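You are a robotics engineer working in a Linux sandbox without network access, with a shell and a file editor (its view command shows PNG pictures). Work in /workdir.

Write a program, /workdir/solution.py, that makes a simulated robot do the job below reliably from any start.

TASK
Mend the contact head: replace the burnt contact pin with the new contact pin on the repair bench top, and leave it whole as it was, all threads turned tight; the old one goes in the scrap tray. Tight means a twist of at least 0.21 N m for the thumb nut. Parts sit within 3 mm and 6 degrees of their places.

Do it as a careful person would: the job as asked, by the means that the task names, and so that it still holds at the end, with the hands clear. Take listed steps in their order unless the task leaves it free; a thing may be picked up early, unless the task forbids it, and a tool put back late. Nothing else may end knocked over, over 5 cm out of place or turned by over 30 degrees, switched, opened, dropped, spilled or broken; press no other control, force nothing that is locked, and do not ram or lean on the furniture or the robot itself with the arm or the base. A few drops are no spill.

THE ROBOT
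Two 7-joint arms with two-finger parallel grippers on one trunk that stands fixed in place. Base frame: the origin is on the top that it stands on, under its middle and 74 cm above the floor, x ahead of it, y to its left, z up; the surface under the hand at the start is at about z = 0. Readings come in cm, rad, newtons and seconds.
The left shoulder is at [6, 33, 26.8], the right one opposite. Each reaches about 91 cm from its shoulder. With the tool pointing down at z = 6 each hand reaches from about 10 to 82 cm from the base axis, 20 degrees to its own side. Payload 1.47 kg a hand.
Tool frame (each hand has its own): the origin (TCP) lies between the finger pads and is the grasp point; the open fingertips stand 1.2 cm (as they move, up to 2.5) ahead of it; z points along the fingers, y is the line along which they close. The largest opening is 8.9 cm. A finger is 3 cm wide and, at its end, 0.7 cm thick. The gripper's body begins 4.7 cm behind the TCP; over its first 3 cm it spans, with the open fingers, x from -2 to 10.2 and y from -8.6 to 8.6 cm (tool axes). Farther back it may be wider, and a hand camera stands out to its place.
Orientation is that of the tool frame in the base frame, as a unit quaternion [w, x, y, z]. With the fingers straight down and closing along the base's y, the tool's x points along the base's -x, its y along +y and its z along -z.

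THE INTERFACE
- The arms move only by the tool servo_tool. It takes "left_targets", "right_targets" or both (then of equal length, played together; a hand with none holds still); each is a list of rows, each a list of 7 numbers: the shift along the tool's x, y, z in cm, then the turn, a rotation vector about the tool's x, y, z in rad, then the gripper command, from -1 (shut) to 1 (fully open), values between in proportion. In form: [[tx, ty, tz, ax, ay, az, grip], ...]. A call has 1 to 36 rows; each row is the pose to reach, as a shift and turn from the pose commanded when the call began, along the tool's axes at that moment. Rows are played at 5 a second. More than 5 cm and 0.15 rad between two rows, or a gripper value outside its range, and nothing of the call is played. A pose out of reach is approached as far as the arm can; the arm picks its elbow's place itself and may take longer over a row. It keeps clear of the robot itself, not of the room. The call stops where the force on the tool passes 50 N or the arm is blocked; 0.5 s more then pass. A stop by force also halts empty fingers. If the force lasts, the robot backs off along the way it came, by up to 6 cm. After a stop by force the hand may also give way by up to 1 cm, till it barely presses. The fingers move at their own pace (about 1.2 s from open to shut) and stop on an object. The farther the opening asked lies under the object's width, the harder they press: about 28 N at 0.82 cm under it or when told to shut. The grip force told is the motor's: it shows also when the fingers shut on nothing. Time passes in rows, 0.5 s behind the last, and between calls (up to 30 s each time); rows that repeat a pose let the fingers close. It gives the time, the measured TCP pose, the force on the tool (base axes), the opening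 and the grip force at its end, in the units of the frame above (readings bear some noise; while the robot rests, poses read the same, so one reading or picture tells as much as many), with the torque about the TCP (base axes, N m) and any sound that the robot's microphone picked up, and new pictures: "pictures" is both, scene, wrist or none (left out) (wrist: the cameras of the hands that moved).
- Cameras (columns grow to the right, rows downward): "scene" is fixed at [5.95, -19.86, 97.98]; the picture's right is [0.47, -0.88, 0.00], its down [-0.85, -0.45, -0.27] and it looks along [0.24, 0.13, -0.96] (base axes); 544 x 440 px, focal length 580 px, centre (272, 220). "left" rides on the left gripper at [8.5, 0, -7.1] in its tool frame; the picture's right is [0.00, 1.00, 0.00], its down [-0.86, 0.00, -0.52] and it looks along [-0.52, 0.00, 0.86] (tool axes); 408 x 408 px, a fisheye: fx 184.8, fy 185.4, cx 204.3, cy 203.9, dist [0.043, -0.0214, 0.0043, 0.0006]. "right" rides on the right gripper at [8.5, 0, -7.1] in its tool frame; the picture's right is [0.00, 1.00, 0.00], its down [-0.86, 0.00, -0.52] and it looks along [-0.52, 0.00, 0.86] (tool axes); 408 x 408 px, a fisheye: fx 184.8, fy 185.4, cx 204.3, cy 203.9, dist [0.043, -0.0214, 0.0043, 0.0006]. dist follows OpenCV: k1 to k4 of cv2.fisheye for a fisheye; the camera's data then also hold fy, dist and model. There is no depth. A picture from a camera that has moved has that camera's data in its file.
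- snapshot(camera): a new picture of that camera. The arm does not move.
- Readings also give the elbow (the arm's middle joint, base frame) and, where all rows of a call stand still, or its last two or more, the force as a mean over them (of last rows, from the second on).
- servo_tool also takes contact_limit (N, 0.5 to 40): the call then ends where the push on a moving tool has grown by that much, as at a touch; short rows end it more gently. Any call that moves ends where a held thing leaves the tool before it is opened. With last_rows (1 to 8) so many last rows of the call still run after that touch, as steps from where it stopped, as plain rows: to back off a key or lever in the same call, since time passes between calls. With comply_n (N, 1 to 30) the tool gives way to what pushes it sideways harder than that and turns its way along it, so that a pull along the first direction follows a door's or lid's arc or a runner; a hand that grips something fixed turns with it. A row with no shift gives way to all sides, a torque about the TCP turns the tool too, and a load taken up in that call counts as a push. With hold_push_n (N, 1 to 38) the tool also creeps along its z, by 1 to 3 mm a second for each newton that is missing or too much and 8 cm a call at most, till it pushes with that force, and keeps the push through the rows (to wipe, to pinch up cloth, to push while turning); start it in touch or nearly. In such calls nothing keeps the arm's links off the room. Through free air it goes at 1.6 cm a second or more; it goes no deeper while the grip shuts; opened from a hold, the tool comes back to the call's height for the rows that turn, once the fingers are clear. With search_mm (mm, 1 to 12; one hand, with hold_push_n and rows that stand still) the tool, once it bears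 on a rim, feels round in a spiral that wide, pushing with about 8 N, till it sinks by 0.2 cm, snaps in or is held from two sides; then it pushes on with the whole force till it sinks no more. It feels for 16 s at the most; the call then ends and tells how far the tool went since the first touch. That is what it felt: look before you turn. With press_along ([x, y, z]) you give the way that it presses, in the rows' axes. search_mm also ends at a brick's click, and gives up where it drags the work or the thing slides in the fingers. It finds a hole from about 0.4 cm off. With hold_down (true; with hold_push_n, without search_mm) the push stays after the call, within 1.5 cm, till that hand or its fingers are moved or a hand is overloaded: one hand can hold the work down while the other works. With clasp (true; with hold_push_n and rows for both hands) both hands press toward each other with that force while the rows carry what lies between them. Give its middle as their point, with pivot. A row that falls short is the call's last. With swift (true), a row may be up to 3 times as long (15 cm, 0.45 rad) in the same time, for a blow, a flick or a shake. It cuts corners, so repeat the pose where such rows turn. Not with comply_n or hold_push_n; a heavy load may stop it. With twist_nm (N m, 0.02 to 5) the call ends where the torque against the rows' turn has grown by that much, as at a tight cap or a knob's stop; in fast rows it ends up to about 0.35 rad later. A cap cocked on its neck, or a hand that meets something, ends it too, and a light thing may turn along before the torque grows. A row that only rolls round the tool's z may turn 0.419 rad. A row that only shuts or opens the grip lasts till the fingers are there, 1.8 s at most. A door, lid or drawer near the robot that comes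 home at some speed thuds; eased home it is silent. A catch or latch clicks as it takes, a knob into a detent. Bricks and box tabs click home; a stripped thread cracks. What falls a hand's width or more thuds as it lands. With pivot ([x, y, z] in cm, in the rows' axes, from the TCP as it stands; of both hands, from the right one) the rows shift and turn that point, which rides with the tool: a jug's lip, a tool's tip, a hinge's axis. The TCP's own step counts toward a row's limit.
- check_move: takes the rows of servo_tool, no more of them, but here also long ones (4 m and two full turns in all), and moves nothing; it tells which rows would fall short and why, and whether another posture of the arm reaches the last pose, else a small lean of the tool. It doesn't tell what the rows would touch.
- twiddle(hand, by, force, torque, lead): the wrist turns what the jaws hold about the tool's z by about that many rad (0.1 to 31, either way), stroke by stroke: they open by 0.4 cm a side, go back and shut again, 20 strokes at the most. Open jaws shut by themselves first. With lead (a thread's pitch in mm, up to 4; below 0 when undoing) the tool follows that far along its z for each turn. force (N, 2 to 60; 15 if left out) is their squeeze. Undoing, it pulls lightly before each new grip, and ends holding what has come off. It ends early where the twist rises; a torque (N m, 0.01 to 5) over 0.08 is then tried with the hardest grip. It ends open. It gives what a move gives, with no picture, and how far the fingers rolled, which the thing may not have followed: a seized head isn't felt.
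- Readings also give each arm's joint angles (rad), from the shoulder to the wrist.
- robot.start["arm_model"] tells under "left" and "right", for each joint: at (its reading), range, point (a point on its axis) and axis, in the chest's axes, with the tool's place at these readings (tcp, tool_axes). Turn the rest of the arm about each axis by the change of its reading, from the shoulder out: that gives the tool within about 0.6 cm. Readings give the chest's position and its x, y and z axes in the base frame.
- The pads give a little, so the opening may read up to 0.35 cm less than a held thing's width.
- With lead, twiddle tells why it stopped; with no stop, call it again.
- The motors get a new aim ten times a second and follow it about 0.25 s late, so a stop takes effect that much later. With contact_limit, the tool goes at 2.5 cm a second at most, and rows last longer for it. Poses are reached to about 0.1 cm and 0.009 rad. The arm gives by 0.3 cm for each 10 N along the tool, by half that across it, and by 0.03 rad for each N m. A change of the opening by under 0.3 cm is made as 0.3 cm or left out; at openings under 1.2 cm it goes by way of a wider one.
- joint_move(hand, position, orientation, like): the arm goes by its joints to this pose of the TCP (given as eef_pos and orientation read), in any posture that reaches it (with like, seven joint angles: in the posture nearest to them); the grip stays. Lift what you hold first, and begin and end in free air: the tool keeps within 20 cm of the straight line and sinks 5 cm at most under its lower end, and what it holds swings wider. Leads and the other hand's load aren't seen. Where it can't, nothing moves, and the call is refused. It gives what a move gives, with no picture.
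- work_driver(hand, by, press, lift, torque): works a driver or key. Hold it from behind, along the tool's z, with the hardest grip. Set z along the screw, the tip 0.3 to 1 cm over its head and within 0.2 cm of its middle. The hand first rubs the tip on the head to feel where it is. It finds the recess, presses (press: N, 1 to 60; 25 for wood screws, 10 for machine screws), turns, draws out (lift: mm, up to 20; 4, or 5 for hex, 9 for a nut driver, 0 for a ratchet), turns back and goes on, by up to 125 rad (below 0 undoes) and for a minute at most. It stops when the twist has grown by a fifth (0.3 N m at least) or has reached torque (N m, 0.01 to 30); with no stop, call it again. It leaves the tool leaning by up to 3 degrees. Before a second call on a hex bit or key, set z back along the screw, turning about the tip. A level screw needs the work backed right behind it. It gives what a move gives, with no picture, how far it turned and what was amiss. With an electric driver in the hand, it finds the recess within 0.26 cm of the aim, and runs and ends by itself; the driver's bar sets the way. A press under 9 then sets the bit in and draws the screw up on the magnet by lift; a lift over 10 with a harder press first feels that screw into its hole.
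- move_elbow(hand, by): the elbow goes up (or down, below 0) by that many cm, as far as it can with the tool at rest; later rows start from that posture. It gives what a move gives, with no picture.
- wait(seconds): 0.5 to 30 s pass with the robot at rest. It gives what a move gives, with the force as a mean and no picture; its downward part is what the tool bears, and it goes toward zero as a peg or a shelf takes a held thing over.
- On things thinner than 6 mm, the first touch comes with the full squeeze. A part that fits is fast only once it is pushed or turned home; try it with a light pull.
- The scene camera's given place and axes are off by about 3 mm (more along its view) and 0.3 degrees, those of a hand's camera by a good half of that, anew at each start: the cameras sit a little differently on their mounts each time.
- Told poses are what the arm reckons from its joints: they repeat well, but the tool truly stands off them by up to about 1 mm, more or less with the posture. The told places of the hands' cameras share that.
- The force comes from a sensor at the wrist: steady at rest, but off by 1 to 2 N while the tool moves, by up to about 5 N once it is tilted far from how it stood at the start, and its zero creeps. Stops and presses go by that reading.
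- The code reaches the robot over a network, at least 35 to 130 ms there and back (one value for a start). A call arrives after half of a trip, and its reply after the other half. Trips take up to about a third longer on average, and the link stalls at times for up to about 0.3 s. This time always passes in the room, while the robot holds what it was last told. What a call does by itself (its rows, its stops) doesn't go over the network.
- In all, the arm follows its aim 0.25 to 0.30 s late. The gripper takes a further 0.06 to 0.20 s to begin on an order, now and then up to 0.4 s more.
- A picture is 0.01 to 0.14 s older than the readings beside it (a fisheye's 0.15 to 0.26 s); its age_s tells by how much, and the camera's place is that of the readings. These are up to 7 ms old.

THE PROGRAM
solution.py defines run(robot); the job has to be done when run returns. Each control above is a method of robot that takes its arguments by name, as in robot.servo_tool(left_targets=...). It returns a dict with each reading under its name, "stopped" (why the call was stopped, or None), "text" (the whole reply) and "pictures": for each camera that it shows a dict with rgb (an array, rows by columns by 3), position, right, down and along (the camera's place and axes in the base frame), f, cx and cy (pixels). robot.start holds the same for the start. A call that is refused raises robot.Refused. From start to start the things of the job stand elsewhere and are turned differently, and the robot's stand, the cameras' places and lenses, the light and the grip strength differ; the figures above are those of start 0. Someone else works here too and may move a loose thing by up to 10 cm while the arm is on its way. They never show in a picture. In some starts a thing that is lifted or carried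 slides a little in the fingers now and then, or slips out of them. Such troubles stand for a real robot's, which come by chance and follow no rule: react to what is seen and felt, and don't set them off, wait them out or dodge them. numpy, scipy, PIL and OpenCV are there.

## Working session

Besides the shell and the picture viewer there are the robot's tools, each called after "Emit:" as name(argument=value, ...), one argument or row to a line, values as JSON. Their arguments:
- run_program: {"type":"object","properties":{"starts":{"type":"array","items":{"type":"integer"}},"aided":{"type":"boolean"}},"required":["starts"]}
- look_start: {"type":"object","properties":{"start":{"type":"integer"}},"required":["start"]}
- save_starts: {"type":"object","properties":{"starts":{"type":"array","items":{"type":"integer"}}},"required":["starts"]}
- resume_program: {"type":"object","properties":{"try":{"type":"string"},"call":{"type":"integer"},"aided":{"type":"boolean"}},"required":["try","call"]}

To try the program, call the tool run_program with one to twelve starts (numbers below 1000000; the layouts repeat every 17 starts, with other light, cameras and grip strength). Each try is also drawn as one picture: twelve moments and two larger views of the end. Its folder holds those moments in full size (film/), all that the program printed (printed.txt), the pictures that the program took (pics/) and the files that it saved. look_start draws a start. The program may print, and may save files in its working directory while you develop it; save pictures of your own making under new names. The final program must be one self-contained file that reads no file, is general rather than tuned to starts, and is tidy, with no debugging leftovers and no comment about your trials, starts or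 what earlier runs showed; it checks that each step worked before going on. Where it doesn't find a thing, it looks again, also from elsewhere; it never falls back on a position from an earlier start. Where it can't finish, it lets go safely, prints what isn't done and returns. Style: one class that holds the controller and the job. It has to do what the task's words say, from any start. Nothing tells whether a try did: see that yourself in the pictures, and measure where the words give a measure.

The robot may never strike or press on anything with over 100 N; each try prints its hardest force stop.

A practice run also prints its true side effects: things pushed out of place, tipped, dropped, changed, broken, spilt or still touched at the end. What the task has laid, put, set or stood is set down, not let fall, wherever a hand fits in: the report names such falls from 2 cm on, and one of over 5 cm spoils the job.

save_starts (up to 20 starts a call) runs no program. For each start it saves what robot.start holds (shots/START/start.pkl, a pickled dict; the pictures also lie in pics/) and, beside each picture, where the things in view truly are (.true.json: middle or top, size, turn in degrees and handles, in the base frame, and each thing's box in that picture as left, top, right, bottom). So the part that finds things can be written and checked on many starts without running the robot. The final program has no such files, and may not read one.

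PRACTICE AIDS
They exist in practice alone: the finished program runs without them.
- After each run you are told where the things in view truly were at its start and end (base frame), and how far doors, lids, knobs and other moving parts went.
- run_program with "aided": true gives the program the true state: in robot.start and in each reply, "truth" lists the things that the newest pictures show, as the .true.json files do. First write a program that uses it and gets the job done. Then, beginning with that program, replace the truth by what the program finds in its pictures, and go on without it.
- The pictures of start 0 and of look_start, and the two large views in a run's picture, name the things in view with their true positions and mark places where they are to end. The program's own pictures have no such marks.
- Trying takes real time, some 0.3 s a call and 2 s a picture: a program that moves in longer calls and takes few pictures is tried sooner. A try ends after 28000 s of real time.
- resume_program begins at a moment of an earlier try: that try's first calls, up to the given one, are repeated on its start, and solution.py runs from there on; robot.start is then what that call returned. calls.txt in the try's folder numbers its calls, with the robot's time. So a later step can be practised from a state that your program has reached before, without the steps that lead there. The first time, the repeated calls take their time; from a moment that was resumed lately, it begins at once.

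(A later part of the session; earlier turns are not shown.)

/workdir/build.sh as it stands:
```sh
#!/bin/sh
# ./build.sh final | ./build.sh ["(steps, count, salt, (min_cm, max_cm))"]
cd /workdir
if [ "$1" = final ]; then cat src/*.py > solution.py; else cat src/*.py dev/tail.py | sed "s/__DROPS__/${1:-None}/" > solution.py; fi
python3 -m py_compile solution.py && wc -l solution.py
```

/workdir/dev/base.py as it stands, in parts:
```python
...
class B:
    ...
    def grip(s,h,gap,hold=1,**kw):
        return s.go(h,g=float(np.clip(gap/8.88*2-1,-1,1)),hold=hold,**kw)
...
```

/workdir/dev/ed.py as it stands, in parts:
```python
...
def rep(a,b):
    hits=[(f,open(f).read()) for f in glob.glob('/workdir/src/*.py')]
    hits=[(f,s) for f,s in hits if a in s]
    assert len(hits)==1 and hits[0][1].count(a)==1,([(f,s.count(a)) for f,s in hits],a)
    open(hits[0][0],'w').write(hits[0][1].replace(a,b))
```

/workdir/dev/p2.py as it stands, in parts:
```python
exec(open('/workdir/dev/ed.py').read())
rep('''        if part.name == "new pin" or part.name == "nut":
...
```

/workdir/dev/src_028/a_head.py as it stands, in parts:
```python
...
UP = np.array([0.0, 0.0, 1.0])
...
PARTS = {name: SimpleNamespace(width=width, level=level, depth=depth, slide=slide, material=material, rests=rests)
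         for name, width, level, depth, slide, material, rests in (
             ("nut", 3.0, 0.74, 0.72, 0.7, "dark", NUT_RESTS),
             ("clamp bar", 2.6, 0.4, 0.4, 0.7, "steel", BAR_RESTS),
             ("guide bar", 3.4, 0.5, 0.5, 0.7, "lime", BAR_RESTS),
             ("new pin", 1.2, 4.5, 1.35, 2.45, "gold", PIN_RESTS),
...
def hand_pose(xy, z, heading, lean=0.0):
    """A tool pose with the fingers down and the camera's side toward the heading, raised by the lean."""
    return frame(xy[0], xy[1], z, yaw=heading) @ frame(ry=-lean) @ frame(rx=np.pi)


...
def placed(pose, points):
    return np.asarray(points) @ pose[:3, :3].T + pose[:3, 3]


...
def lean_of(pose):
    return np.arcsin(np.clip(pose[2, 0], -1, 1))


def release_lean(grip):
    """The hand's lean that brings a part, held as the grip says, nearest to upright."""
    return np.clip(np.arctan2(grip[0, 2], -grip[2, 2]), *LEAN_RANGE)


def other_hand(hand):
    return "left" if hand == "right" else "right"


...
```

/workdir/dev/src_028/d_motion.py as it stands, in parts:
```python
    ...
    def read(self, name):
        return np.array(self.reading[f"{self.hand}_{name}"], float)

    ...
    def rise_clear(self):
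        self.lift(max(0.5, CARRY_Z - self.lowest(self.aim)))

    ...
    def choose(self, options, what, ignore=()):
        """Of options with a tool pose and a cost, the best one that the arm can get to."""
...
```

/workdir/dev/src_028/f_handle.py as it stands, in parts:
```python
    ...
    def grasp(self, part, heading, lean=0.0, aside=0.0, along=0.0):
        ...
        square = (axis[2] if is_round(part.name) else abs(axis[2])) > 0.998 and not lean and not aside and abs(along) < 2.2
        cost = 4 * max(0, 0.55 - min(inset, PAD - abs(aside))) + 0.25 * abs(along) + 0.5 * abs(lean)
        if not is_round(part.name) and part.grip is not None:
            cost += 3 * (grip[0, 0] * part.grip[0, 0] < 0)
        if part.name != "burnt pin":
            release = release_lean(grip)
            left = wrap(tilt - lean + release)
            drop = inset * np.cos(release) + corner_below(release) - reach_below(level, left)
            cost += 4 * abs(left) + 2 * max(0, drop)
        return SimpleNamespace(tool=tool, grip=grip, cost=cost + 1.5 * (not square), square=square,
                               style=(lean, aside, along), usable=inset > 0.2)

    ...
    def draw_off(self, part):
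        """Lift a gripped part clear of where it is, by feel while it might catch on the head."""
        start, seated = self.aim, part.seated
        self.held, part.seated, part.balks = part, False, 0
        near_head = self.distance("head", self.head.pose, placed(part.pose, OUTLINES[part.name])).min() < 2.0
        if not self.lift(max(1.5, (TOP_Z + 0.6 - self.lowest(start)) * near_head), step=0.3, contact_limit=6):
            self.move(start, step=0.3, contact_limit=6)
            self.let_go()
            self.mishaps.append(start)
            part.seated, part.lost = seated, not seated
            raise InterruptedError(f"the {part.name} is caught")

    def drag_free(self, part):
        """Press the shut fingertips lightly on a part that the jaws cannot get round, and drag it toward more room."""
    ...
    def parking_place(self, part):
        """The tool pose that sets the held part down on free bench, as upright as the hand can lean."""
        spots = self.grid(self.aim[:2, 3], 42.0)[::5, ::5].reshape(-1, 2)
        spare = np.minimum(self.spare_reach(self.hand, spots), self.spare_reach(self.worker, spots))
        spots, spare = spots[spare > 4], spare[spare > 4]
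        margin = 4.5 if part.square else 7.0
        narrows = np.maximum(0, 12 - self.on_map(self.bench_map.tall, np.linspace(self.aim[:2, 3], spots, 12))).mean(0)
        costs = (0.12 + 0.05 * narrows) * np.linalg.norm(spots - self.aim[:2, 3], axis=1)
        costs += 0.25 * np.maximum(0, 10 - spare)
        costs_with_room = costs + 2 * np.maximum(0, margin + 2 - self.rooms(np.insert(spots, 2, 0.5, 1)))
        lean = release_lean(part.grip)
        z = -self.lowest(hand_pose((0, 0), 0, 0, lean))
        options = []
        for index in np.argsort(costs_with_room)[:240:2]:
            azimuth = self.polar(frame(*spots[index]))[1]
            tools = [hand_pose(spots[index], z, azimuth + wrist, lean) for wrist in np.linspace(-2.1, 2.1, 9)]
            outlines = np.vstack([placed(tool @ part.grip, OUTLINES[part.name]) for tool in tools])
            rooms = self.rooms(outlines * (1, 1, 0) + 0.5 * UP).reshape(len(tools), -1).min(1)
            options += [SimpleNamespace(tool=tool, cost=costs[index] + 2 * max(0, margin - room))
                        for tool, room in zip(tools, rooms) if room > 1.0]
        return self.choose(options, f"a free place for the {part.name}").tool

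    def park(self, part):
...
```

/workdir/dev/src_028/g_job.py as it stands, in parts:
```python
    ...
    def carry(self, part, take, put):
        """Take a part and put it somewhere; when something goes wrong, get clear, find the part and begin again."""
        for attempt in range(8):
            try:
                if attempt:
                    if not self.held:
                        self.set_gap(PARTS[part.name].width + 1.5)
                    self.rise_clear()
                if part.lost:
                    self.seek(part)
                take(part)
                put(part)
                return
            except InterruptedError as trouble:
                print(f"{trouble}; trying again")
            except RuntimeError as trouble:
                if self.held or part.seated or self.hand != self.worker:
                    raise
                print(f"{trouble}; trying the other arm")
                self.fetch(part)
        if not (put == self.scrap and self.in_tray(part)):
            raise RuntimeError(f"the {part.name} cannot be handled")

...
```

```bash
cd /workdir && cat dev/ed.py && python3 - <<'EOF'
exec(open('/workdir/dev/ed.py').read())
rep('''            cost += 4 * abs(left) + 2 * max(0, drop)
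''','''            cost += 9 if topples(part.name, grip) else 4 * abs(left) + 2 * max(0, drop)
''')
rep('''def other_hand(hand):''','''def topples(name, grip):
    """Whether a pin, held as the grip says, cannot be leaned upright enough to stand."""
    return "pin" in name and (hand_pose((0, 0), 0, 0, release_lean(grip)) @ grip)[2, 2] < 0.988


def other_hand(hand):''')
rep('''            part.seated, part.lost = seated, not seated
            raise InterruptedError(f"the {part.name} is caught")
''','''            part.seated, part.lost = seated, not seated
            raise InterruptedError(f"the {part.name} is caught")
        self.rise_clear()
''')
rep('''        """The tool pose that sets the held part down on free bench, as upright as the hand can lean."""
''','''        """The tool pose that sets the held part down on free bench, as upright as the hand can lean.

        A pin that would topple is laid down instead, where the hand has room to lean over its tip for a new grip.
        """
        def regrip(pose):
            return hand_pose(placed(pose, PARTS[part.name].level * UP), 3.0, np.arctan2(pose[1, 2], pose[0, 2]), -0.49)

''')
rep('''        lean = release_lean(part.grip)
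        z = -self.lowest''','''        lying = topples(part.name, part.grip)
        lean = lean_of(self.aim) if lying else release_lean(part.grip)
        z = -self.lowest''')
rep('''            options += [SimpleNamespace(tool=tool, cost=costs[index] + 2 * max(0, margin - room))
                        for tool, room in zip(tools, rooms) if room > 1.0]
        return self.choose(options, f"a free place for the {part.name}").tool
''','''            options += [SimpleNamespace(place=tool, tool=regrip(tool @ part.grip) if lying else tool,
                                        cost=costs[index] + 2 * max(0, margin - room))
                        for tool, room in zip(tools, rooms) if room > 1.0]
        return self.choose(options, f"a free place for the {part.name}").place
''')
rep('for attempt in range(8):','for attempt in range(12):')
EOF
sed -n 366,392p runs/028_start8/trace.txt | cut -c1-190; sed -n 496,537p runs/028_start8/trace.txt | cut -c1-190
```

```text
import glob
def rep(a,b):
    hits=[(f,open(f).read()) for f in glob.glob('/workdir/src/*.py')]
    hits=[(f,s) for f,s in hits if a in s]
    assert len(hits)==1 and hits[0][1].count(a)==1,([(f,s.count(a)) for f,s in hits],a)
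    open(hits[0][0],'w').write(hits[0][1].replace(a,b))
      grasp [ 0.49 -1.    0.  ] heading -91 cost 4.7 False awk 0.5
    #348 507 servo 22 [23.59, -17.2, 14.93] F [-0.2, 0.1, 0.1] Tz -0.01 gap 2.68 0.0 J5-7 -0.2 1.0 -0.21 
    #349 509 servo 4 [23.57, -17.27, 14.92] F [-0.4, -0.4, 0.4] Tz 0.02 gap 2.68 0.1 J5-7 0.4 0.2 -0.72 
    #350 510 servo 1 [23.53, -17.27, 14.89] F [-0.3, -0.5, 0.3] Tz 0.02 gap 2.68 0.0 J5-7 0.4 0.2 -0.71 
      #352 PIC 38
      fit new pin [23.46 -21.85 1.03|yaw -90.5 tilt 94.3] 0.87
    #353 515 servo 19 [23.5, -17.23, 5.87] F [-0.2, -0.3, 0.5] Tz 0.01 gap 2.68 0.0 J5-7 0.3 -0.0 -0.69 
      #355 PIC 39
      fit new pin [23.50 -21.88 1.02|yaw -90.6 tilt 94.3] 0.89
    #356 517 servo 1 [23.51, -17.24, 5.54] F [-0.2, -0.4, 0.3] Tz 0.02 gap 2.68 0.2 J5-7 0.2 -0.0 -0.69 
    #357 518 servo 4 [23.56, -17.3, 3.61] F [-0.3, -0.3, 0.5] Tz 0.02 gap 2.68 0.1 J5-7 0.2 -0.1 -0.70 
    #358 520 servo 4 [23.48, -17.36, 3.02] F [-0.4, -0.3, 0.3] Tz 0.03 gap 2.68 0.1 J5-7 0.2 -0.1 -0.70 
  #359 522 servo 3 [23.53, -17.24, 2.99] F [-0.3, -0.3, 0.5] Tz 0.01 gap 1.2 27.5 J5-7 0.2 -0.1 -0.70 
  > draw_off new pin
    #360 523 servo 6 [23.52, -17.22, 4.45] F [-0.2, -0.3, -0.2] Tz 0.01 gap 1.2 27.9 J5-7 0.2 -0.1 -0.69 
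  > park new pin
    #363 530 servo 25 [31.05, -18.8, 17.27] F [0.0, 0.0, -0.3] Tz -0.01 gap 1.2 27.9 J5-7 -1.0 1.0 -1.31 
    #364 534 servo 18 [30.98, -18.74, 8.56] F [0.0, -0.1, -0.3] Tz 0.01 gap 1.2 28.1 J5-7 -1.2 0.9 -1.12 
    #365 540 servo 28 [31.03, -18.77, 5.22] F [0.3, -0.3, 0.4] Tz 0.0 gap 1.2 28.1 J5-7 -1.2 0.9 -1.05  row 25 (left hand): changed by as much as was asked
    #366 541 servo 3 [31.03, -18.77, 5.22] F [0.2, -0.1, 0.3] Tz 0.0 gap 2.48 0.1 J5-7 -1.2 0.9 -1.05 
    #367 543 servo 4 [31.04, -18.69, 12.94] F [0.3, -0.1, 0.2] Tz 0.0 gap 2.48 0.1 J5-7 -1.1 0.9 -1.22 
    > seek new pin
      #368 544 servo 1 [31.03, -18.73, 14.89] F [0.0, -0.2, 0.1] Tz 0.0 gap 2.48 0.0 J5-7 -1.0 0.9 -1.26 
      #369 545 servo 5 [31.0, -18.76, 14.97] F [-0.1, -0.1, 0.1] Tz 0.0 gap 2.48 0.1 J5-7 -0.4 1.1 -1.83 
      #372 547 servo 4 [29.63, -16.68, 16.94] F [0.0, -0.3, 0.1] Tz 0.0 gap 2.48 0.0 J5-7 -0.4 1.1 -2.09 
      #373 548 servo 1 [29.63, -16.66, 17.01] F [-0.2, -0.3, 0.1] Tz 0.0 gap 2.48 0.1 J5-7 -0.4 1.1 -2.09 
        #375 PIC 40
      grasp [-0.49  1.    0.  ] heading 86 cost 2.5 False awk 0.5
    #498 745 servo 7 [33.46, -13.98, 14.86] F [-0.5, 0.0, -0.1] Tz 0.06 gap 2.52 0.2 J5-7 0.7 0.4 1.90 
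    #499 746 servo 1 [33.41, -14.0, 14.86] F [-0.5, -0.3, 0.1] Tz 0.05 gap 2.52 0.1 J5-7 0.7 0.4 1.90 
      #501 PIC 56
      fit new pin [33.04 -18.62 1.01|yaw -94.5 tilt 94.3] 0.94
    #502 752 servo 19 [33.41, -13.92, 5.83] F [-0.6, -0.3, 0.3] Tz 0.06 gap 2.52 0.1 J5-7 1.0 0.3 1.61 
      #504 PIC 57
      fit new pin [33.05 -18.69 1.00|yaw -94.1 tilt 94.3] 0.84
    #505 754 servo 1 [33.42, -14.1, 5.5] F [-0.4, -0.6, 0.3] Tz 0.05 gap 2.52 0.0 J5-7 1.0 0.3 1.61 
    #506 755 servo 4 [33.41, -14.08, 3.61] F [-0.5, -0.5, 0.4] Tz 0.05 gap 2.52 0.0 J5-7 1.0 0.2 1.54 
    #507 756 servo 4 [33.38, -14.13, 3.01] F [-0.3, -0.7, 0.4] Tz 0.04 gap 2.52 0.0 J5-7 1.0 0.2 1.53 
  #508 758 servo 3 [33.38, -14.15, 3.04] F [-0.6, -0.4, 0.7] Tz 0.06 gap 1.15 27.6 J5-7 1.0 0.2 1.53 
  > draw_off new pin
    #509 760 servo 5 [33.4, -14.11, 4.45] F [-0.7, -0.2, -0.4] Tz 0.06 gap 1.15 27.8 J5-7 1.0 0.2 1.59 
  > park new pin
    #510 check_move : (row 24: the arm would meet the robot's body; short by 1.0 cm and 0.0 rad; no clear posture reaches the last pose from here; it does with the 
    #511 check_move : (row 24: the arm would meet the robot's body; short by 1.0 cm and 0.0 rad; no clear posture reaches the last pose from here; it does with the 
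    #512 check_move : (row 24: the arm would meet the robot's body; short by 1.0 cm and 0.0 rad; no clear posture reaches the last pose from here; it does with the 
    #513 check_move : (row 24: the arm would meet the robot's body; short by 1.0 cm and 0.0 rad; no clear posture reaches the last pose from here; it does with the 
    #516 766 servo 20 [33.37, -15.64, 16.37] F [-0.2, -0.1, -1.1] Tz -0.03 gap 1.15 27.7 J5-7 -0.8 2.2 2.23 
    #517 771 servo 18 [33.41, -15.57, 7.7] F [-0.3, -0.3, -0.8] Tz -0.02 gap 1.15 27.4 J5-7 -0.9 2.1 2.34 
    #518 775 servo 28 [33.37, -15.56, 5.3] F [-0.2, -0.2, -0.9] Tz -0.01 gap 1.15 27.9 J5-7 -0.9 2.1 2.31 
    #519 777 servo 3 [33.37, -15.52, 5.28] F [-0.1, -0.1, -0.3] Tz 0.0 gap 2.48 0.2 J5-7 -0.8 2.1 2.32 
    #520 779 servo 3 [33.32, -15.53, 12.5] F [0.3, 0.0, -0.8] Tz 0.03 gap 2.48 0.1 J5-7 -0.8 2.1 2.32 
    > seek new pin
      #521 780 servo 1 [33.39, -15.45, 14.37] F [-0.2, -0.2, -0.4] Tz -0.02 gap 2.48 0.1 J5-7 -0.8 2.2 2.30 
      #522 782 servo 9 [33.38, -15.49, 14.45] F [-0.6, -0.1, 0.2] Tz 0.0 gap 2.48 0.0 J5-7 -0.2 1.0 2.22 
      #525 784 servo 5 [34.62, -13.51, 16.98] F [-0.5, -0.1, 0.1] Tz 0.0 gap 2.48 0.0 J5-7 -0.1 1.0 2.44 
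      #526 785 servo 1 [34.59, -13.52, 16.98] F [-0.4, -0.2, 0.1] Tz 0.0 gap 2.48 0.0 J5-7 -0.1 1.0 2.44 
        #528 PIC 58
           TRUE contact pin [34.6, -13.5, 3.1] 0 0 [0.0, 6.2]
      #531 793 servo 27 [34.52, -13.46, 17.01] F [-0.5, -0.1, 0.0] Tz 0.01 gap 2.48 0.0 J5-7 -0.3 1.1 -0.58 
      #532 794 servo 1 [34.51, -13.46, 17.02] F [-0.6, -0.1, 0.0] Tz 0.0 gap 2.48 0.1 J5-7 -0.3 1.1 -0.58 
        #534 PIC 59
           TRUE contact pin [15.8, 11.9, 6.3] 0 0 [3.2, 9.4]
           TRUE contact pin [15.8, 9.1, 6.3] 0 0 [3.2, 9.4]
      #537 799 servo 14 [34.6, -13.53, 17.06] F [-0.5, 0.0, 0.1] Tz 0.0 gap 2.48 0.1 J5-7 -0.5 1.1 -2.00 
      #538 800 servo 1 [34.63, -13.54, 16.97] F [-0.3, 0.0, 0.1] Tz 0.0 gap 2.48 0.1 J5-7 -0.5 1.1 -2.00 
        #540 PIC 60
        fit nut [34.30 -2.55 -0.02|yaw -170.9 tilt 0.0] 1.00
        located [34.54 -13.42 0.01|yaw -42.6 tilt 0.0]
  > reach_round new pin
```

```bash
cd /workdir && python3 - <<'EOF'
exec(open('/workdir/dev/ed.py').read())
rep('cost += 9 if topples','cost += 6 if topples')
EOF
./build.sh "([5,5,5,5,4,0,1,8,9],3,5,(1,30))"; cp -r src dev/src_029
```

```text
1646 solution.py
```

Emit:
run_program(
  starts=[8,28,0,1,2,4,6,7,9,11,12,15],
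  aided=true,
)

```text
start 8: the program ran to its end; ended at 1352 s after 912 calls; force stops 0; side effects: none; picture: runs/029_start8/film.png
truly, at the start (base frame, cm): contact pin middle [15.8, 11.8, 6.3], turned -90.0 degrees; contact pin middle [15.8, 9.0, 6.3], turned -90.0 degrees; contact pin middle [23.5, -22.7, 3.1], turned 78.0 degrees; guide bar middle [15.8, 9.0, 6.1], turned -90.0 degrees; clamp bar middle [15.8, 9.0, 7.0], turned -90.0 degrees; thumb nut middle [15.8, 16.6, 8.1], turned -90.0 degrees; thumb nut middle [15.8, 1.4, 8.1], turned -90.0 degrees; burnt contact pin middle [15.8, 6.2, 6.3], turned -90.0 degrees; scrap tray top [26.8, 30.0, 0.4], turned -90.0 degrees; leaflet middle [52.1, 1.2, 13.3], turned -90.0 degrees; scrap tray middle [26.8, 30.0, 1.3], turned -90.0 degrees; contact head body middle [15.8, 9.0, 4.6], turned -90.0 degrees
truly, at the end (base frame, cm): contact pin middle [15.8, 11.9, 6.3], turned -90.0 degrees; contact pin middle [15.8, 9.1, 6.3], turned -90.0 degrees; contact pin middle [15.8, 6.3, 6.3], turned -76.0 degrees; guide bar middle [15.9, 9.1, 6.1], turned -90.0 degrees; clamp bar middle [15.8, 9.1, 7.0], turned -90.0 degrees; thumb nut middle [15.8, 16.7, 8.1], turned -17.0 degrees; thumb nut middle [15.7, 1.5, 8.1], turned -54.0 degrees; burnt contact pin middle [27.0, 29.9, 3.5], turned -15.0 degrees; scrap tray top [26.8, 30.0, 0.4], turned -90.0 degrees; contact head body middle [15.8, 9.1, 4.6], turned -90.0 degrees; scrap tray middle [26.8, 30.0, 1.3], turned -90.0 degrees; leaflet middle [52.1, 1.2, 13.3], turned -90.0 degrees
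injected drop new pin step 5 [18.68, -3.19, 17.73]
the new pin slipped out of the fingers; trying again
the nut slipped out of the fingers; trying again
injected drop nut step 8 [30.12, -3.96, 14.61]
the nut slipped out of the fingers; trying again
the nut slipped out of the fingers; trying again
the contact head is mended
calls 912 checks 177 pics 124 clock 1351.8 real 2044

start 28: the program ran to its end; ended at 1604 s after 1103 calls; force stops 0; side effects: none; picture: runs/029_start28/film.png
truly, at the start (base frame, cm): contact pin middle [17.0, -8.8, 6.3], turned -45.0 degrees; contact pin middle [18.9, -10.8, 6.3], turned -45.0 degrees; contact pin middle [29.2, -25.2, 3.1], turned -7.0 degrees; guide bar middle [18.9, -10.8, 6.1], turned -45.0 degrees; clamp bar middle [18.9, -10.8, 7.0], turned -45.0 degrees; thumb nut middle [13.6, -5.4, 8.1], turned -45.0 degrees; thumb nut middle [24.3, -16.1, 8.1], turned -45.0 degrees; burnt contact pin middle [20.9, -12.7, 6.3], turned -45.0 degrees; scrap tray top [11.9, 11.9, 0.4], turned -45.0 degrees; leaflet middle [43.6, 0.0, 13.3], turned -31.0 degrees; contact head body middle [18.9, -10.8, 4.6], turned -45.0 degrees
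truly, at the end (base frame, cm): contact pin middle [16.4, -8.9, 6.3], turned -48.0 degrees; contact pin middle [18.3, -11.0, 6.3], turned -51.0 degrees; contact pin middle [20.2, -13.0, 6.3], turned -88.0 degrees; guide bar middle [18.3, -10.9, 6.1], turned -48.0 degrees; clamp bar middle [18.3, -10.9, 7.0], turned -48.0 degrees; thumb nut middle [13.2, -5.3, 8.1], turned 49.0 degrees; thumb nut middle [23.4, -16.6, 8.1], turned 113.0 degrees; burnt contact pin middle [12.1, 11.9, 3.5], turned -24.0 degrees; scrap tray top [11.9, 11.9, 0.4], turned -45.0 degrees; contact head body middle [18.3, -11.0, 4.6], turned -48.0 degrees; leaflet middle [43.6, 0.0, 13.3], turned -31.0 degrees; scrap tray middle [11.9, 11.9, 1.3], turned -45.0 degrees
injected drop burnt pin step 4 [21.15, -12.78, 15.19]
the burnt pin slipped out of the fingers; trying again
injected drop new pin step 5 [21.05, -12.79, 17.71]
the new pin slipped out of the fingers; trying again
the new pin is caught; trying again
the new pin is caught; trying again
the new pin did not stay in its place; trying again
the jaws missed the new pin; trying again
the jaws missed the new pin; trying again
the jaws missed the new pin; trying again
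the new pin is caught; trying again
the contact head is mended
calls 1103 checks 223 pics 159 clock 1604.1 real 2315

start 0: the program ran to its end; ended at 1483 s after 1117 calls; force stops 0; side effects: none; picture: runs/029_start0/film.png
truly, at the start (base frame, cm): contact pin middle [24.0, -15.8, 6.3], turned -45.0 degrees; contact pin middle [26.0, -17.8, 6.3], turned -45.0 degrees; contact pin middle [45.5, -11.5, 3.1], turned -67.0 degrees; guide bar middle [26.0, -17.8, 6.1], turned -45.0 degrees; clamp bar middle [26.0, -17.8, 7.0], turned -45.0 degrees; thumb nut middle [20.6, -12.4, 8.1], turned -45.0 degrees; thumb nut middle [31.4, -23.2, 8.1], turned -45.0 degrees; burnt contact pin middle [28.0, -19.8, 6.3], turned -45.0 degrees; scrap tray top [19.0, 4.8, 0.4], turned -45.0 degrees; leaflet middle [55.3, 3.8, 13.3], turned -49.0 degrees; contact head body middle [26.0, -17.8, 4.6], turned -45.0 degrees; scrap tray middle [19.0, 4.8, 1.3], turned -45.0 degrees
truly, at the end (base frame, cm): contact pin middle [24.1, -15.8, 6.3], turned -45.0 degrees; contact pin middle [26.1, -17.8, 6.3], turned -45.0 degrees; contact pin middle [28.0, -19.8, 6.3], turned 53.0 degrees; guide bar middle [26.1, -17.7, 6.1], turned -45.0 degrees; clamp bar middle [26.1, -17.8, 7.0], turned -45.0 degrees; thumb nut middle [20.7, -12.4, 8.1], turned 72.0 degrees; thumb nut middle [31.4, -23.2, 8.1], turned -39.0 degrees; burnt contact pin middle [18.9, 4.8, 3.5], turned 0.0 degrees; scrap tray top [19.0, 4.8, 0.4], turned -45.0 degrees; contact head body middle [26.1, -17.8, 4.6], turned -45.0 degrees; scrap tray middle [19.0, 4.8, 1.3], turned -45.0 degrees; leaflet middle [55.3, 3.8, 13.3], turned -49.0 degrees
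injected drop nut step 1 [29.41, -6.04, 14.7]
the nut slipped out of the fingers; trying again
the nut slipped out of the fingers; trying again
injected drop new pin step 5 [28.12, -19.78, 17.69]
the new pin slipped out of the fingers; trying again
the guide bar slipped out of the fingers; trying again
injected drop nut step 8 [31.82, -23.29, 14.7]
the nut slipped out of the fingers; trying again
the nut slipped out of the fingers; trying again
the contact head is mended
calls 1117 checks 300 pics 144 clock 1482.7 real 2207

start 1: the program ran to its end; ended at 1626 s after 1107 calls; force stops 0; side effects: none; picture: runs/029_start1/film.png
truly, at the start (base frame, cm): contact pin middle [24.0, -15.8, 6.3], turned -45.0 degrees; contact pin middle [26.0, -17.8, 6.3], turned -45.0 degrees; contact pin middle [45.1, -17.3, 3.1], turned -164.0 degrees; guide bar middle [26.0, -17.8, 6.1], turned -45.0 degrees; clamp bar middle [26.0, -17.8, 7.0], turned -45.0 degrees; thumb nut middle [20.6, -12.4, 8.1], turned -45.0 degrees; thumb nut middle [31.4, -23.2, 8.1], turned -45.0 degrees; burnt contact pin middle [28.0, -19.8, 6.3], turned -45.0 degrees; scrap tray top [19.0, 4.8, 0.4], turned -45.0 degrees; leaflet middle [44.3, 6.0, 13.3], turned -50.0 degrees; contact head body middle [26.0, -17.8, 4.6], turned -45.0 degrees; scrap tray middle [19.0, 4.8, 1.3], turned -45.0 degrees
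truly, at the end (base frame, cm): contact pin middle [24.0, -15.9, 6.3], turned -45.0 degrees; contact pin middle [26.0, -17.9, 6.3], turned -45.0 degrees; contact pin middle [28.0, -19.9, 6.3], turned -151.0 degrees; guide bar middle [26.1, -17.9, 6.1], turned -45.0 degrees; clamp bar middle [26.1, -17.9, 7.0], turned -45.0 degrees; thumb nut middle [20.7, -12.5, 8.1], turned -34.0 degrees; thumb nut middle [31.4, -23.3, 8.1], turned -15.0 degrees; burnt contact pin middle [18.7, 4.8, 3.5], turned -1.0 degrees; scrap tray top [18.9, 4.9, 0.4], turned -45.0 degrees; contact head body middle [26.0, -17.9, 4.6], turned -45.0 degrees; scrap tray middle [18.9, 4.9, 1.3], turned -45.0 degrees; leaflet middle [44.3, 6.0, 13.3], turned -50.0 degrees
the clamp bar slipped out of the fingers; trying again
injected drop new pin step 5 [42.46, -16.89, 18.15]
the new pin slipped out of the fingers; trying again
injected drop nut step 8 [37.49, -31.1, 14.7]
the nut slipped out of the fingers; trying again
the nut slipped out of the fingers; trying again
injected drop nut step 9 [29.64, -3.65, 14.69]
the nut slipped out of the fingers; trying again
the contact head is mended
calls 1107 checks 231 pics 147 clock 1625.9 real 2248

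start 2: the program ran to its end; ended at 998 s after 608 calls; force stops 0; side effects: none; picture: runs/029_start2/film.png
truly, at the start (base frame, cm): contact pin middle [20.8, 16.8, 6.3], turned -90.0 degrees; contact pin middle [20.8, 14.0, 6.3], turned -90.0 degrees; contact pin middle [19.0, -16.0, 3.1], turned 9.0 degrees; guide bar middle [20.8, 14.0, 6.1], turned -90.0 degrees; clamp bar middle [20.8, 14.0, 7.0], turned -90.0 degrees; thumb nut middle [20.8, 21.6, 8.1], turned -90.0 degrees; thumb nut middle [20.8, 6.4, 8.1], turned -90.0 degrees; burnt contact pin middle [20.8, 11.2, 6.3], turned -90.0 degrees; scrap tray top [31.8, 35.0, 0.4], turned -90.0 degrees; leaflet middle [56.1, 21.9, 13.3], turned -91.0 degrees; scrap tray middle [31.8, 35.0, 1.3], turned -90.0 degrees; contact head body middle [20.8, 14.0, 4.6], turned -90.0 degrees
truly, at the end (base frame, cm): contact pin middle [20.8, 16.9, 6.3], turned -90.0 degrees; contact pin middle [20.8, 14.1, 6.3], turned -90.0 degrees; contact pin middle [20.8, 11.3, 6.3], turned -94.0 degrees; guide bar middle [20.9, 14.1, 6.1], turned -90.0 degrees; clamp bar middle [20.8, 14.1, 7.0], turned -90.0 degrees; thumb nut middle [20.8, 21.7, 8.1], turned 5.0 degrees; thumb nut middle [20.8, 6.5, 8.1], turned 37.0 degrees; burnt contact pin middle [32.0, 34.9, 3.5], turned -23.0 degrees; scrap tray top [31.8, 35.0, 0.4], turned -90.0 degrees; contact head body middle [20.8, 14.1, 4.6], turned -90.0 degrees; scrap tray middle [31.8, 35.0, 1.3], turned -90.0 degrees; leaflet middle [56.1, 21.9, 13.3], turned -91.0 degrees
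injected drop nut step 0 [22.54, -2.67, 2.39]
the nut slipped out of the fingers; trying again
injected drop new pin step 5 [18.99, -15.79, 17.74]
the new pin slipped out of the fingers; trying again
the contact head is mended
calls 608 checks 102 pics 78 clock 997.5 real 1536

start 4: the program ran to its end; ended at 1758 s after 1244 calls; force stops 0; side effects: ch nut0 on the floor; picture: runs/029_start4/film.png
truly, at the start (base frame, cm): contact pin middle [26.6, 18.4, 6.3], turned -135.0 degrees; contact pin middle [24.6, 16.4, 6.3], turned -135.0 degrees; contact pin middle [18.8, -14.6, 3.1], turned -23.0 degrees; guide bar middle [24.6, 16.4, 6.1], turned -135.0 degrees; clamp bar middle [24.6, 16.4, 7.0], turned -135.0 degrees; thumb nut middle [30.0, 21.8, 8.1], turned -135.0 degrees; thumb nut middle [19.2, 11.0, 8.1], turned -135.0 degrees; burnt contact pin middle [22.6, 14.4, 6.3], turned -135.0 degrees; scrap tray top [47.2, 23.5, 0.4], turned -135.0 degrees; leaflet middle [54.8, 1.4, 13.3], turned -147.0 degrees; scrap tray middle [47.2, 23.5, 1.3], turned -135.0 degrees; contact head body middle [24.6, 16.4, 4.6], turned -135.0 degrees
truly, at the end (base frame, cm): contact pin middle [26.6, 18.4, 6.3], turned -135.0 degrees; contact pin middle [24.6, 16.4, 6.3], turned -135.0 degrees; contact pin middle [22.7, 14.4, 6.3], turned -90.0 degrees; guide bar middle [24.7, 16.3, 6.1], turned -135.0 degrees; clamp bar middle [24.6, 16.3, 7.0], turned -135.0 degrees; thumb nut middle [19.3, 11.0, 8.1], turned -29.0 degrees; burnt contact pin middle [47.3, 23.4, 3.5], turned -112.0 degrees; scrap tray top [47.3, 23.5, 0.4], turned -135.0 degrees; contact head body middle [24.6, 16.4, 4.6], turned -135.0 degrees; scrap tray middle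 [47.3, 23.5, 1.3], turned -135.0 degrees; leaflet middle [57.8, 1.4, 13.3], turned -142.0 degrees
injected drop new pin step 5 [23.57, 11.15, 17.72]
the new pin slipped out of the fingers; trying again
the new pin slipped out of the fingers; trying again
something is in the way; trying again
injected drop nut step 8 [19.47, 10.58, 14.65]
the nut slipped out of the fingers; trying again
injected drop nut step 9 [29.97, 21.68, 14.64]
the nut slipped out of the fingers; trying again
the nut is nowhere to be seen; trying the other arm
stopped: the nut is nowhere to be seen
not done: screw the nut tight
calls 1244 checks 341 pics 172 clock 1757.7 real 2394

start 6: the program ran to its end; ended at 1280 s after 834 calls; force stops 0; side effects: none; picture: runs/029_start6/film.png
truly, at the start (base frame, cm): contact pin middle [20.8, 16.8, 6.3], turned -90.0 degrees; contact pin middle [20.8, 14.0, 6.3], turned -90.0 degrees; contact pin middle [31.1, 17.6, 3.1], turned 174.0 degrees; guide bar middle [20.8, 14.0, 6.1], turned -90.0 degrees; clamp bar middle [20.8, 14.0, 7.0], turned -90.0 degrees; thumb nut middle [20.8, 21.6, 8.1], turned -90.0 degrees; thumb nut middle [20.8, 6.4, 8.1], turned -90.0 degrees; burnt contact pin middle [20.8, 11.2, 6.3], turned -90.0 degrees; scrap tray top [31.8, 35.0, 0.4], turned -90.0 degrees; leaflet middle [54.5, 5.5, 13.3], turned -81.0 degrees; scrap tray middle [31.8, 35.0, 1.3], turned -90.0 degrees; contact head body middle [20.8, 14.0, 4.6], turned -90.0 degrees
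truly, at the end (base frame, cm): contact pin middle [20.8, 16.8, 6.3], turned -90.0 degrees; contact pin middle [20.8, 14.0, 6.3], turned -90.0 degrees; contact pin middle [20.8, 11.3, 6.3], turned -173.0 degrees; guide bar middle [20.8, 14.0, 6.1], turned -90.0 degrees; clamp bar middle [20.7, 14.1, 7.0], turned -90.0 degrees; thumb nut middle [20.8, 21.6, 8.1], turned -16.0 degrees; thumb nut middle [20.7, 6.4, 8.1], turned -72.0 degrees; burnt contact pin middle [31.8, 35.0, 3.5], turned -22.0 degrees; scrap tray top [31.8, 35.0, 0.4], turned -90.0 degrees; contact head body middle [20.7, 14.0, 4.6], turned -90.0 degrees; scrap tray middle [31.8, 35.0, 1.3], turned -90.0 degrees; leaflet middle [54.5, 5.5, 13.3], turned -81.0 degrees
injected drop nut step 0 [22.2, -2.69, 6.73]
the nut slipped out of the fingers; trying again
injected drop new pin step 5 [20.77, 11.24, 17.78]
the new pin slipped out of the fingers; trying again
injected drop nut step 8 [20.74, 6.34, 11.81]
the nut slipped out of the fingers; trying again
the nut is caught; trying again
the nut is caught; trying again
the contact head is mended
calls 834 checks 162 pics 113 clock 1279.8 real 1896

start 7: the program ran to its end; ended at 778 s after 1674 calls; force stops 0; side effects: none; picture: runs/029_start7/film.png
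truly, at the start (base frame, cm): contact pin middle [17.0, -8.8, 6.3], turned -45.0 degrees; contact pin middle [18.9, -10.8, 6.3], turned -45.0 degrees; contact pin middle [33.0, -20.2, 3.1], turned 129.0 degrees; guide bar middle [18.9, -10.8, 6.1], turned -45.0 degrees; clamp bar middle [18.9, -10.8, 7.0], turned -45.0 degrees; thumb nut middle [13.6, -5.4, 8.1], turned -45.0 degrees; thumb nut middle [24.3, -16.1, 8.1], turned -45.0 degrees; burnt contact pin middle [20.9, -12.7, 6.3], turned -45.0 degrees; scrap tray top [11.9, 11.9, 0.4], turned -45.0 degrees; leaflet middle [44.1, 5.7, 13.3], turned -51.0 degrees; contact head body middle [18.9, -10.8, 4.6], turned -45.0 degrees
truly, at the end (base frame, cm): contact pin middle [16.9, -8.9, 6.3], turned -45.0 degrees; contact pin middle [18.9, -10.9, 6.3], turned -45.0 degrees; contact pin middle [33.0, -20.2, 3.1], turned 129.0 degrees; guide bar middle [52.0, -30.4, 0.5], turned -86.0 degrees; clamp bar middle [35.5, -36.4, 0.4], turned -157.0 degrees; thumb nut middle [22.7, 3.4, 0.8], turned -82.0 degrees; thumb nut middle [34.9, -28.2, 0.8], turned -106.0 degrees; burnt contact pin middle [11.7, 12.4, 1.2], turned 45.0 degrees; scrap tray top [11.2, 12.9, 0.4], turned -46.0 degrees; scrap tray middle [11.2, 12.9, 1.3], turned -46.0 degrees; contact head body middle [18.9, -10.9, 4.6], turned -45.0 degrees; leaflet middle [44.1, 5.7, 13.3], turned -51.0 degrees
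injected drop burnt pin step 4 [12.15, 11.51, 18.2]
the burnt pin slipped out of the fingers; trying again
the burnt pin is nowhere to be seen; trying the other arm
the way is blocked; trying again
the way is blocked; trying again
the way is blocked; trying again
the way is blocked; trying again
the way is blocked; trying again
the way is blocked; trying again
the way is blocked; trying again
the way is blocked; trying again
the way is blocked; trying again
the way is blocked; trying again
the way is blocked; trying again
the way is blocked; trying again
stopped: the burnt pin cannot be handled
not done: put the burnt pin in the tray; fit the new pin; fit the guide bar; fit the clamp bar; screw the nut tight; screw the nut tight
calls 1674 checks 1370 pics 40 clock 778.2 real 2112

start 9: the program ran to its end; ended at 1355 s after 902 calls; force stops 0; side effects: none; picture: runs/029_start9/film.png
truly, at the start (base frame, cm): contact pin middle [24.0, -15.8, 6.3], turned -45.0 degrees; contact pin middle [26.0, -17.8, 6.3], turned -45.0 degrees; contact pin middle [38.7, -12.2, 3.1], turned -84.0 degrees; guide bar middle [26.0, -17.8, 6.1], turned -45.0 degrees; clamp bar middle [26.0, -17.8, 7.0], turned -45.0 degrees; thumb nut middle [20.6, -12.4, 8.1], turned -45.0 degrees; thumb nut middle [31.4, -23.2, 8.1], turned -45.0 degrees; burnt contact pin middle [28.0, -19.8, 6.3], turned -45.0 degrees; scrap tray top [19.0, 4.8, 0.4], turned -45.0 degrees; leaflet middle [50.1, 2.4, 13.3], turned -47.0 degrees; contact head body middle [26.0, -17.8, 4.6], turned -45.0 degrees; scrap tray middle [19.0, 4.8, 1.3], turned -45.0 degrees
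truly, at the end (base frame, cm): contact pin middle [24.0, -15.8, 6.3], turned -45.0 degrees; contact pin middle [26.0, -17.7, 6.3], turned -45.0 degrees; contact pin middle [28.0, -19.7, 6.3], turned 145.0 degrees; guide bar middle [26.0, -17.7, 6.1], turned -45.0 degrees; clamp bar middle [26.0, -17.7, 7.0], turned -45.0 degrees; thumb nut middle [20.6, -12.4, 8.1], turned -12.0 degrees; thumb nut middle [31.4, -23.1, 8.1], turned 53.0 degrees; burnt contact pin middle [18.9, 4.9, 3.5], turned 0.0 degrees; scrap tray top [19.0, 4.9, 0.4], turned -45.0 degrees; contact head body middle [26.0, -17.8, 4.6], turned -45.0 degrees; scrap tray middle [19.0, 4.9, 1.3], turned -45.0 degrees; leaflet middle [50.1, 2.4, 13.3], turned -47.0 degrees
injected drop new pin step 5 [27.95, -19.68, 17.68]
the new pin slipped out of the fingers; trying again
the new pin does not go into its place; trying again
injected drop nut step 8 [31.48, -23.03, 10.81]
the nut slipped out of the fingers; trying again
the nut is caught; trying again
the contact head is mended
calls 902 checks 136 pics 141 clock 1354.6 real 2023

start 11: the program ran to its end; ended at 1223 s after 779 calls; force stops 0; side effects: none; picture: runs/029_start11/film.png
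truly, at the start (base frame, cm): contact pin middle [17.0, -8.8, 6.3], turned -45.0 degrees; contact pin middle [19.0, -10.7, 6.3], turned -45.0 degrees; contact pin middle [29.2, -25.1, 3.1], turned -7.0 degrees; guide bar middle [19.0, -10.7, 6.1], turned -45.0 degrees; clamp bar middle [19.0, -10.7, 7.0], turned -45.0 degrees; thumb nut middle [13.6, -5.4, 8.1], turned -45.0 degrees; thumb nut middle [24.3, -16.1, 8.1], turned -45.0 degrees; burnt contact pin middle [20.9, -12.7, 6.3], turned -45.0 degrees; scrap tray top [11.9, 11.9, 0.4], turned -45.0 degrees; leaflet middle [43.6, 0.0, 13.3], turned -31.0 degrees; contact head body middle [19.0, -10.7, 4.6], turned -45.0 degrees
truly, at the end (base frame, cm): contact pin middle [16.9, -8.8, 6.3], turned -45.0 degrees; contact pin middle [18.9, -10.8, 6.3], turned -45.0 degrees; contact pin middle [20.8, -12.7, 6.3], turned 13.0 degrees; guide bar middle [18.9, -10.8, 6.1], turned -45.0 degrees; clamp bar middle [18.9, -10.8, 7.0], turned -45.0 degrees; thumb nut middle [13.5, -5.4, 8.1], turned 71.0 degrees; thumb nut middle [24.2, -16.2, 8.1], turned 41.0 degrees; burnt contact pin middle [11.9, 11.9, 3.5], turned -23.0 degrees; scrap tray top [11.8, 11.9, 0.4], turned -45.0 degrees; contact head body middle [18.9, -10.8, 4.6], turned -45.0 degrees; leaflet middle [43.6, 0.0, 13.3], turned -31.0 degrees; scrap tray middle [11.8, 11.9, 1.3], turned -45.0 degrees
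injected drop new pin step 5 [20.9, -12.78, 17.79]
the new pin slipped out of the fingers; trying again
the fingers met something over the new pin; trying again
injected drop nut step 8 [27.5, -17.77, 14.53]
the nut slipped out of the fingers; trying again
the contact head is mended
calls 779 checks 147 pics 105 clock 1223.3 real 1853

start 12: the program ran to its end; ended at 2816 s after 2382 calls; force stops 0; side effects: ch nut1 on the floor; picture: runs/029_start12/film.png
truly, at the start (base frame, cm): contact pin middle [24.0, -15.8, 6.3], turned -45.0 degrees; contact pin middle [26.0, -17.8, 6.3], turned -45.0 degrees; contact pin middle [38.8, -24.2, 3.1], turned 22.0 degrees; guide bar middle [26.0, -17.8, 6.1], turned -45.0 degrees; clamp bar middle [26.0, -17.8, 7.0], turned -45.0 degrees; thumb nut middle [20.6, -12.4, 8.1], turned -45.0 degrees; thumb nut middle [31.4, -23.2, 8.1], turned -45.0 degrees; burnt contact pin middle [28.0, -19.8, 6.3], turned -45.0 degrees; scrap tray top [19.0, 4.8, 0.4], turned -45.0 degrees; leaflet middle [46.7, 0.9, 13.3], turned -46.0 degrees; contact head body middle [26.0, -17.8, 4.6], turned -45.0 degrees; scrap tray middle [19.0, 4.8, 1.3], turned -45.0 degrees
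truly, at the end (base frame, cm): contact pin middle [23.9, -16.0, 6.3], turned -45.0 degrees; contact pin middle [25.9, -18.0, 6.3], turned -45.0 degrees; contact pin middle [27.9, -19.9, 6.3], turned 156.0 degrees; guide bar middle [26.0, -18.0, 6.1], turned -45.0 degrees; clamp bar middle [25.9, -17.9, 7.0], turned -45.0 degrees; thumb nut middle [31.3, -23.3, 8.1], turned 18.0 degrees; burnt contact pin middle [18.8, 4.8, 3.5], turned 0.0 degrees; scrap tray top [19.0, 4.9, 0.4], turned -45.0 degrees; leaflet middle [46.9, 1.0, 13.3], turned -46.0 degrees; contact head body middle [25.9, -18.0, 4.6], turned -45.0 degrees; scrap tray middle [19.0, 4.9, 1.3], turned -45.0 degrees
injected drop nut step 0 [35.82, -30.8, 5.34]
the nut slipped out of the fingers; trying again
the nut slipped out of the fingers; trying again
the fingers met something over the nut; trying again
the fingers met something over the nut; trying again
injected drop new pin step 5 [42.08, -37.32, 15.52]
the new pin slipped out of the fingers; trying again
the nut slipped out of the fingers; trying again
the nut is nowhere to be seen; trying the other arm
the jaws missed the nut; trying again
the jaws missed the nut; trying again
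the jaws missed the nut; trying again
the jaws missed the nut; trying again
the nut does not stay in one place; trying again
the jaws missed the nut; trying again
the jaws missed the nut; trying again
the nut does not stay in one place; trying again
the jaws missed the nut; trying again
the nut does not stay in one place; trying again
the way is blocked; trying again
the nut does not stay in one place; trying again
stopped: the nut cannot be handled
not done: screw the nut tight
calls 2382 checks 1044 pics 258 clock 2816.0 real 3748

start 15: the program ran to its end; ended at 941 s after 601 calls; force stops 0; side effects: none; picture: runs/029_start15/film.png
truly, at the start (base frame, cm): contact pin middle [20.8, -3.2, 6.3], turned -90.0 degrees; contact pin middle [20.8, -6.0, 6.3], turned -90.0 degrees; contact pin middle [10.7, -13.5, 3.1], turned -143.0 degrees; guide bar middle [20.8, -6.0, 6.1], turned -90.0 degrees; clamp bar middle [20.8, -6.0, 7.0], turned -90.0 degrees; thumb nut middle [20.8, 1.6, 8.1], turned -90.0 degrees; thumb nut middle [20.8, -13.6, 8.1], turned -90.0 degrees; burnt contact pin middle [20.8, -8.8, 6.3], turned -90.0 degrees; scrap tray top [34.1, -12.9, 0.4], turned 91.0 degrees; leaflet middle [54.4, -11.0, 13.3], turned -89.0 degrees; scrap tray middle [34.1, -12.9, 1.3], turned 91.0 degrees; contact head body middle [20.8, -6.0, 4.6], turned -90.0 degrees
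truly, at the end (base frame, cm): contact pin middle [20.8, -3.3, 6.3], turned -90.0 degrees; contact pin middle [20.9, -6.1, 6.3], turned -89.0 degrees; contact pin middle [20.9, -8.9, 6.3], turned 150.0 degrees; guide bar middle [20.8, -6.0, 6.1], turned -90.0 degrees; clamp bar middle [20.9, -6.0, 7.0], turned -90.0 degrees; thumb nut middle [20.8, 1.5, 8.1], turned -78.0 degrees; thumb nut middle [20.8, -13.7, 8.1], turned 8.0 degrees; burnt contact pin middle [33.4, -14.9, 1.2], turned -41.0 degrees; scrap tray top [34.1, -12.9, 0.4], turned 91.0 degrees; contact head body middle [20.8, -6.1, 4.6], turned -90.0 degrees; scrap tray middle [34.1, -12.9, 1.3], turned 91.0 degrees; leaflet middle [54.4, -11.0, 13.3], turned -89.0 degrees
injected drop nut step 0 [34.39, 1.27, 14.68]
the nut slipped out of the fingers; trying again
injected drop burnt pin step 4 [20.9, -8.9, 17.74]
the burnt pin slipped out of the fingers; trying again
the contact head is mended
calls 601 checks 100 pics 82 clock 941.4 real 1465
```

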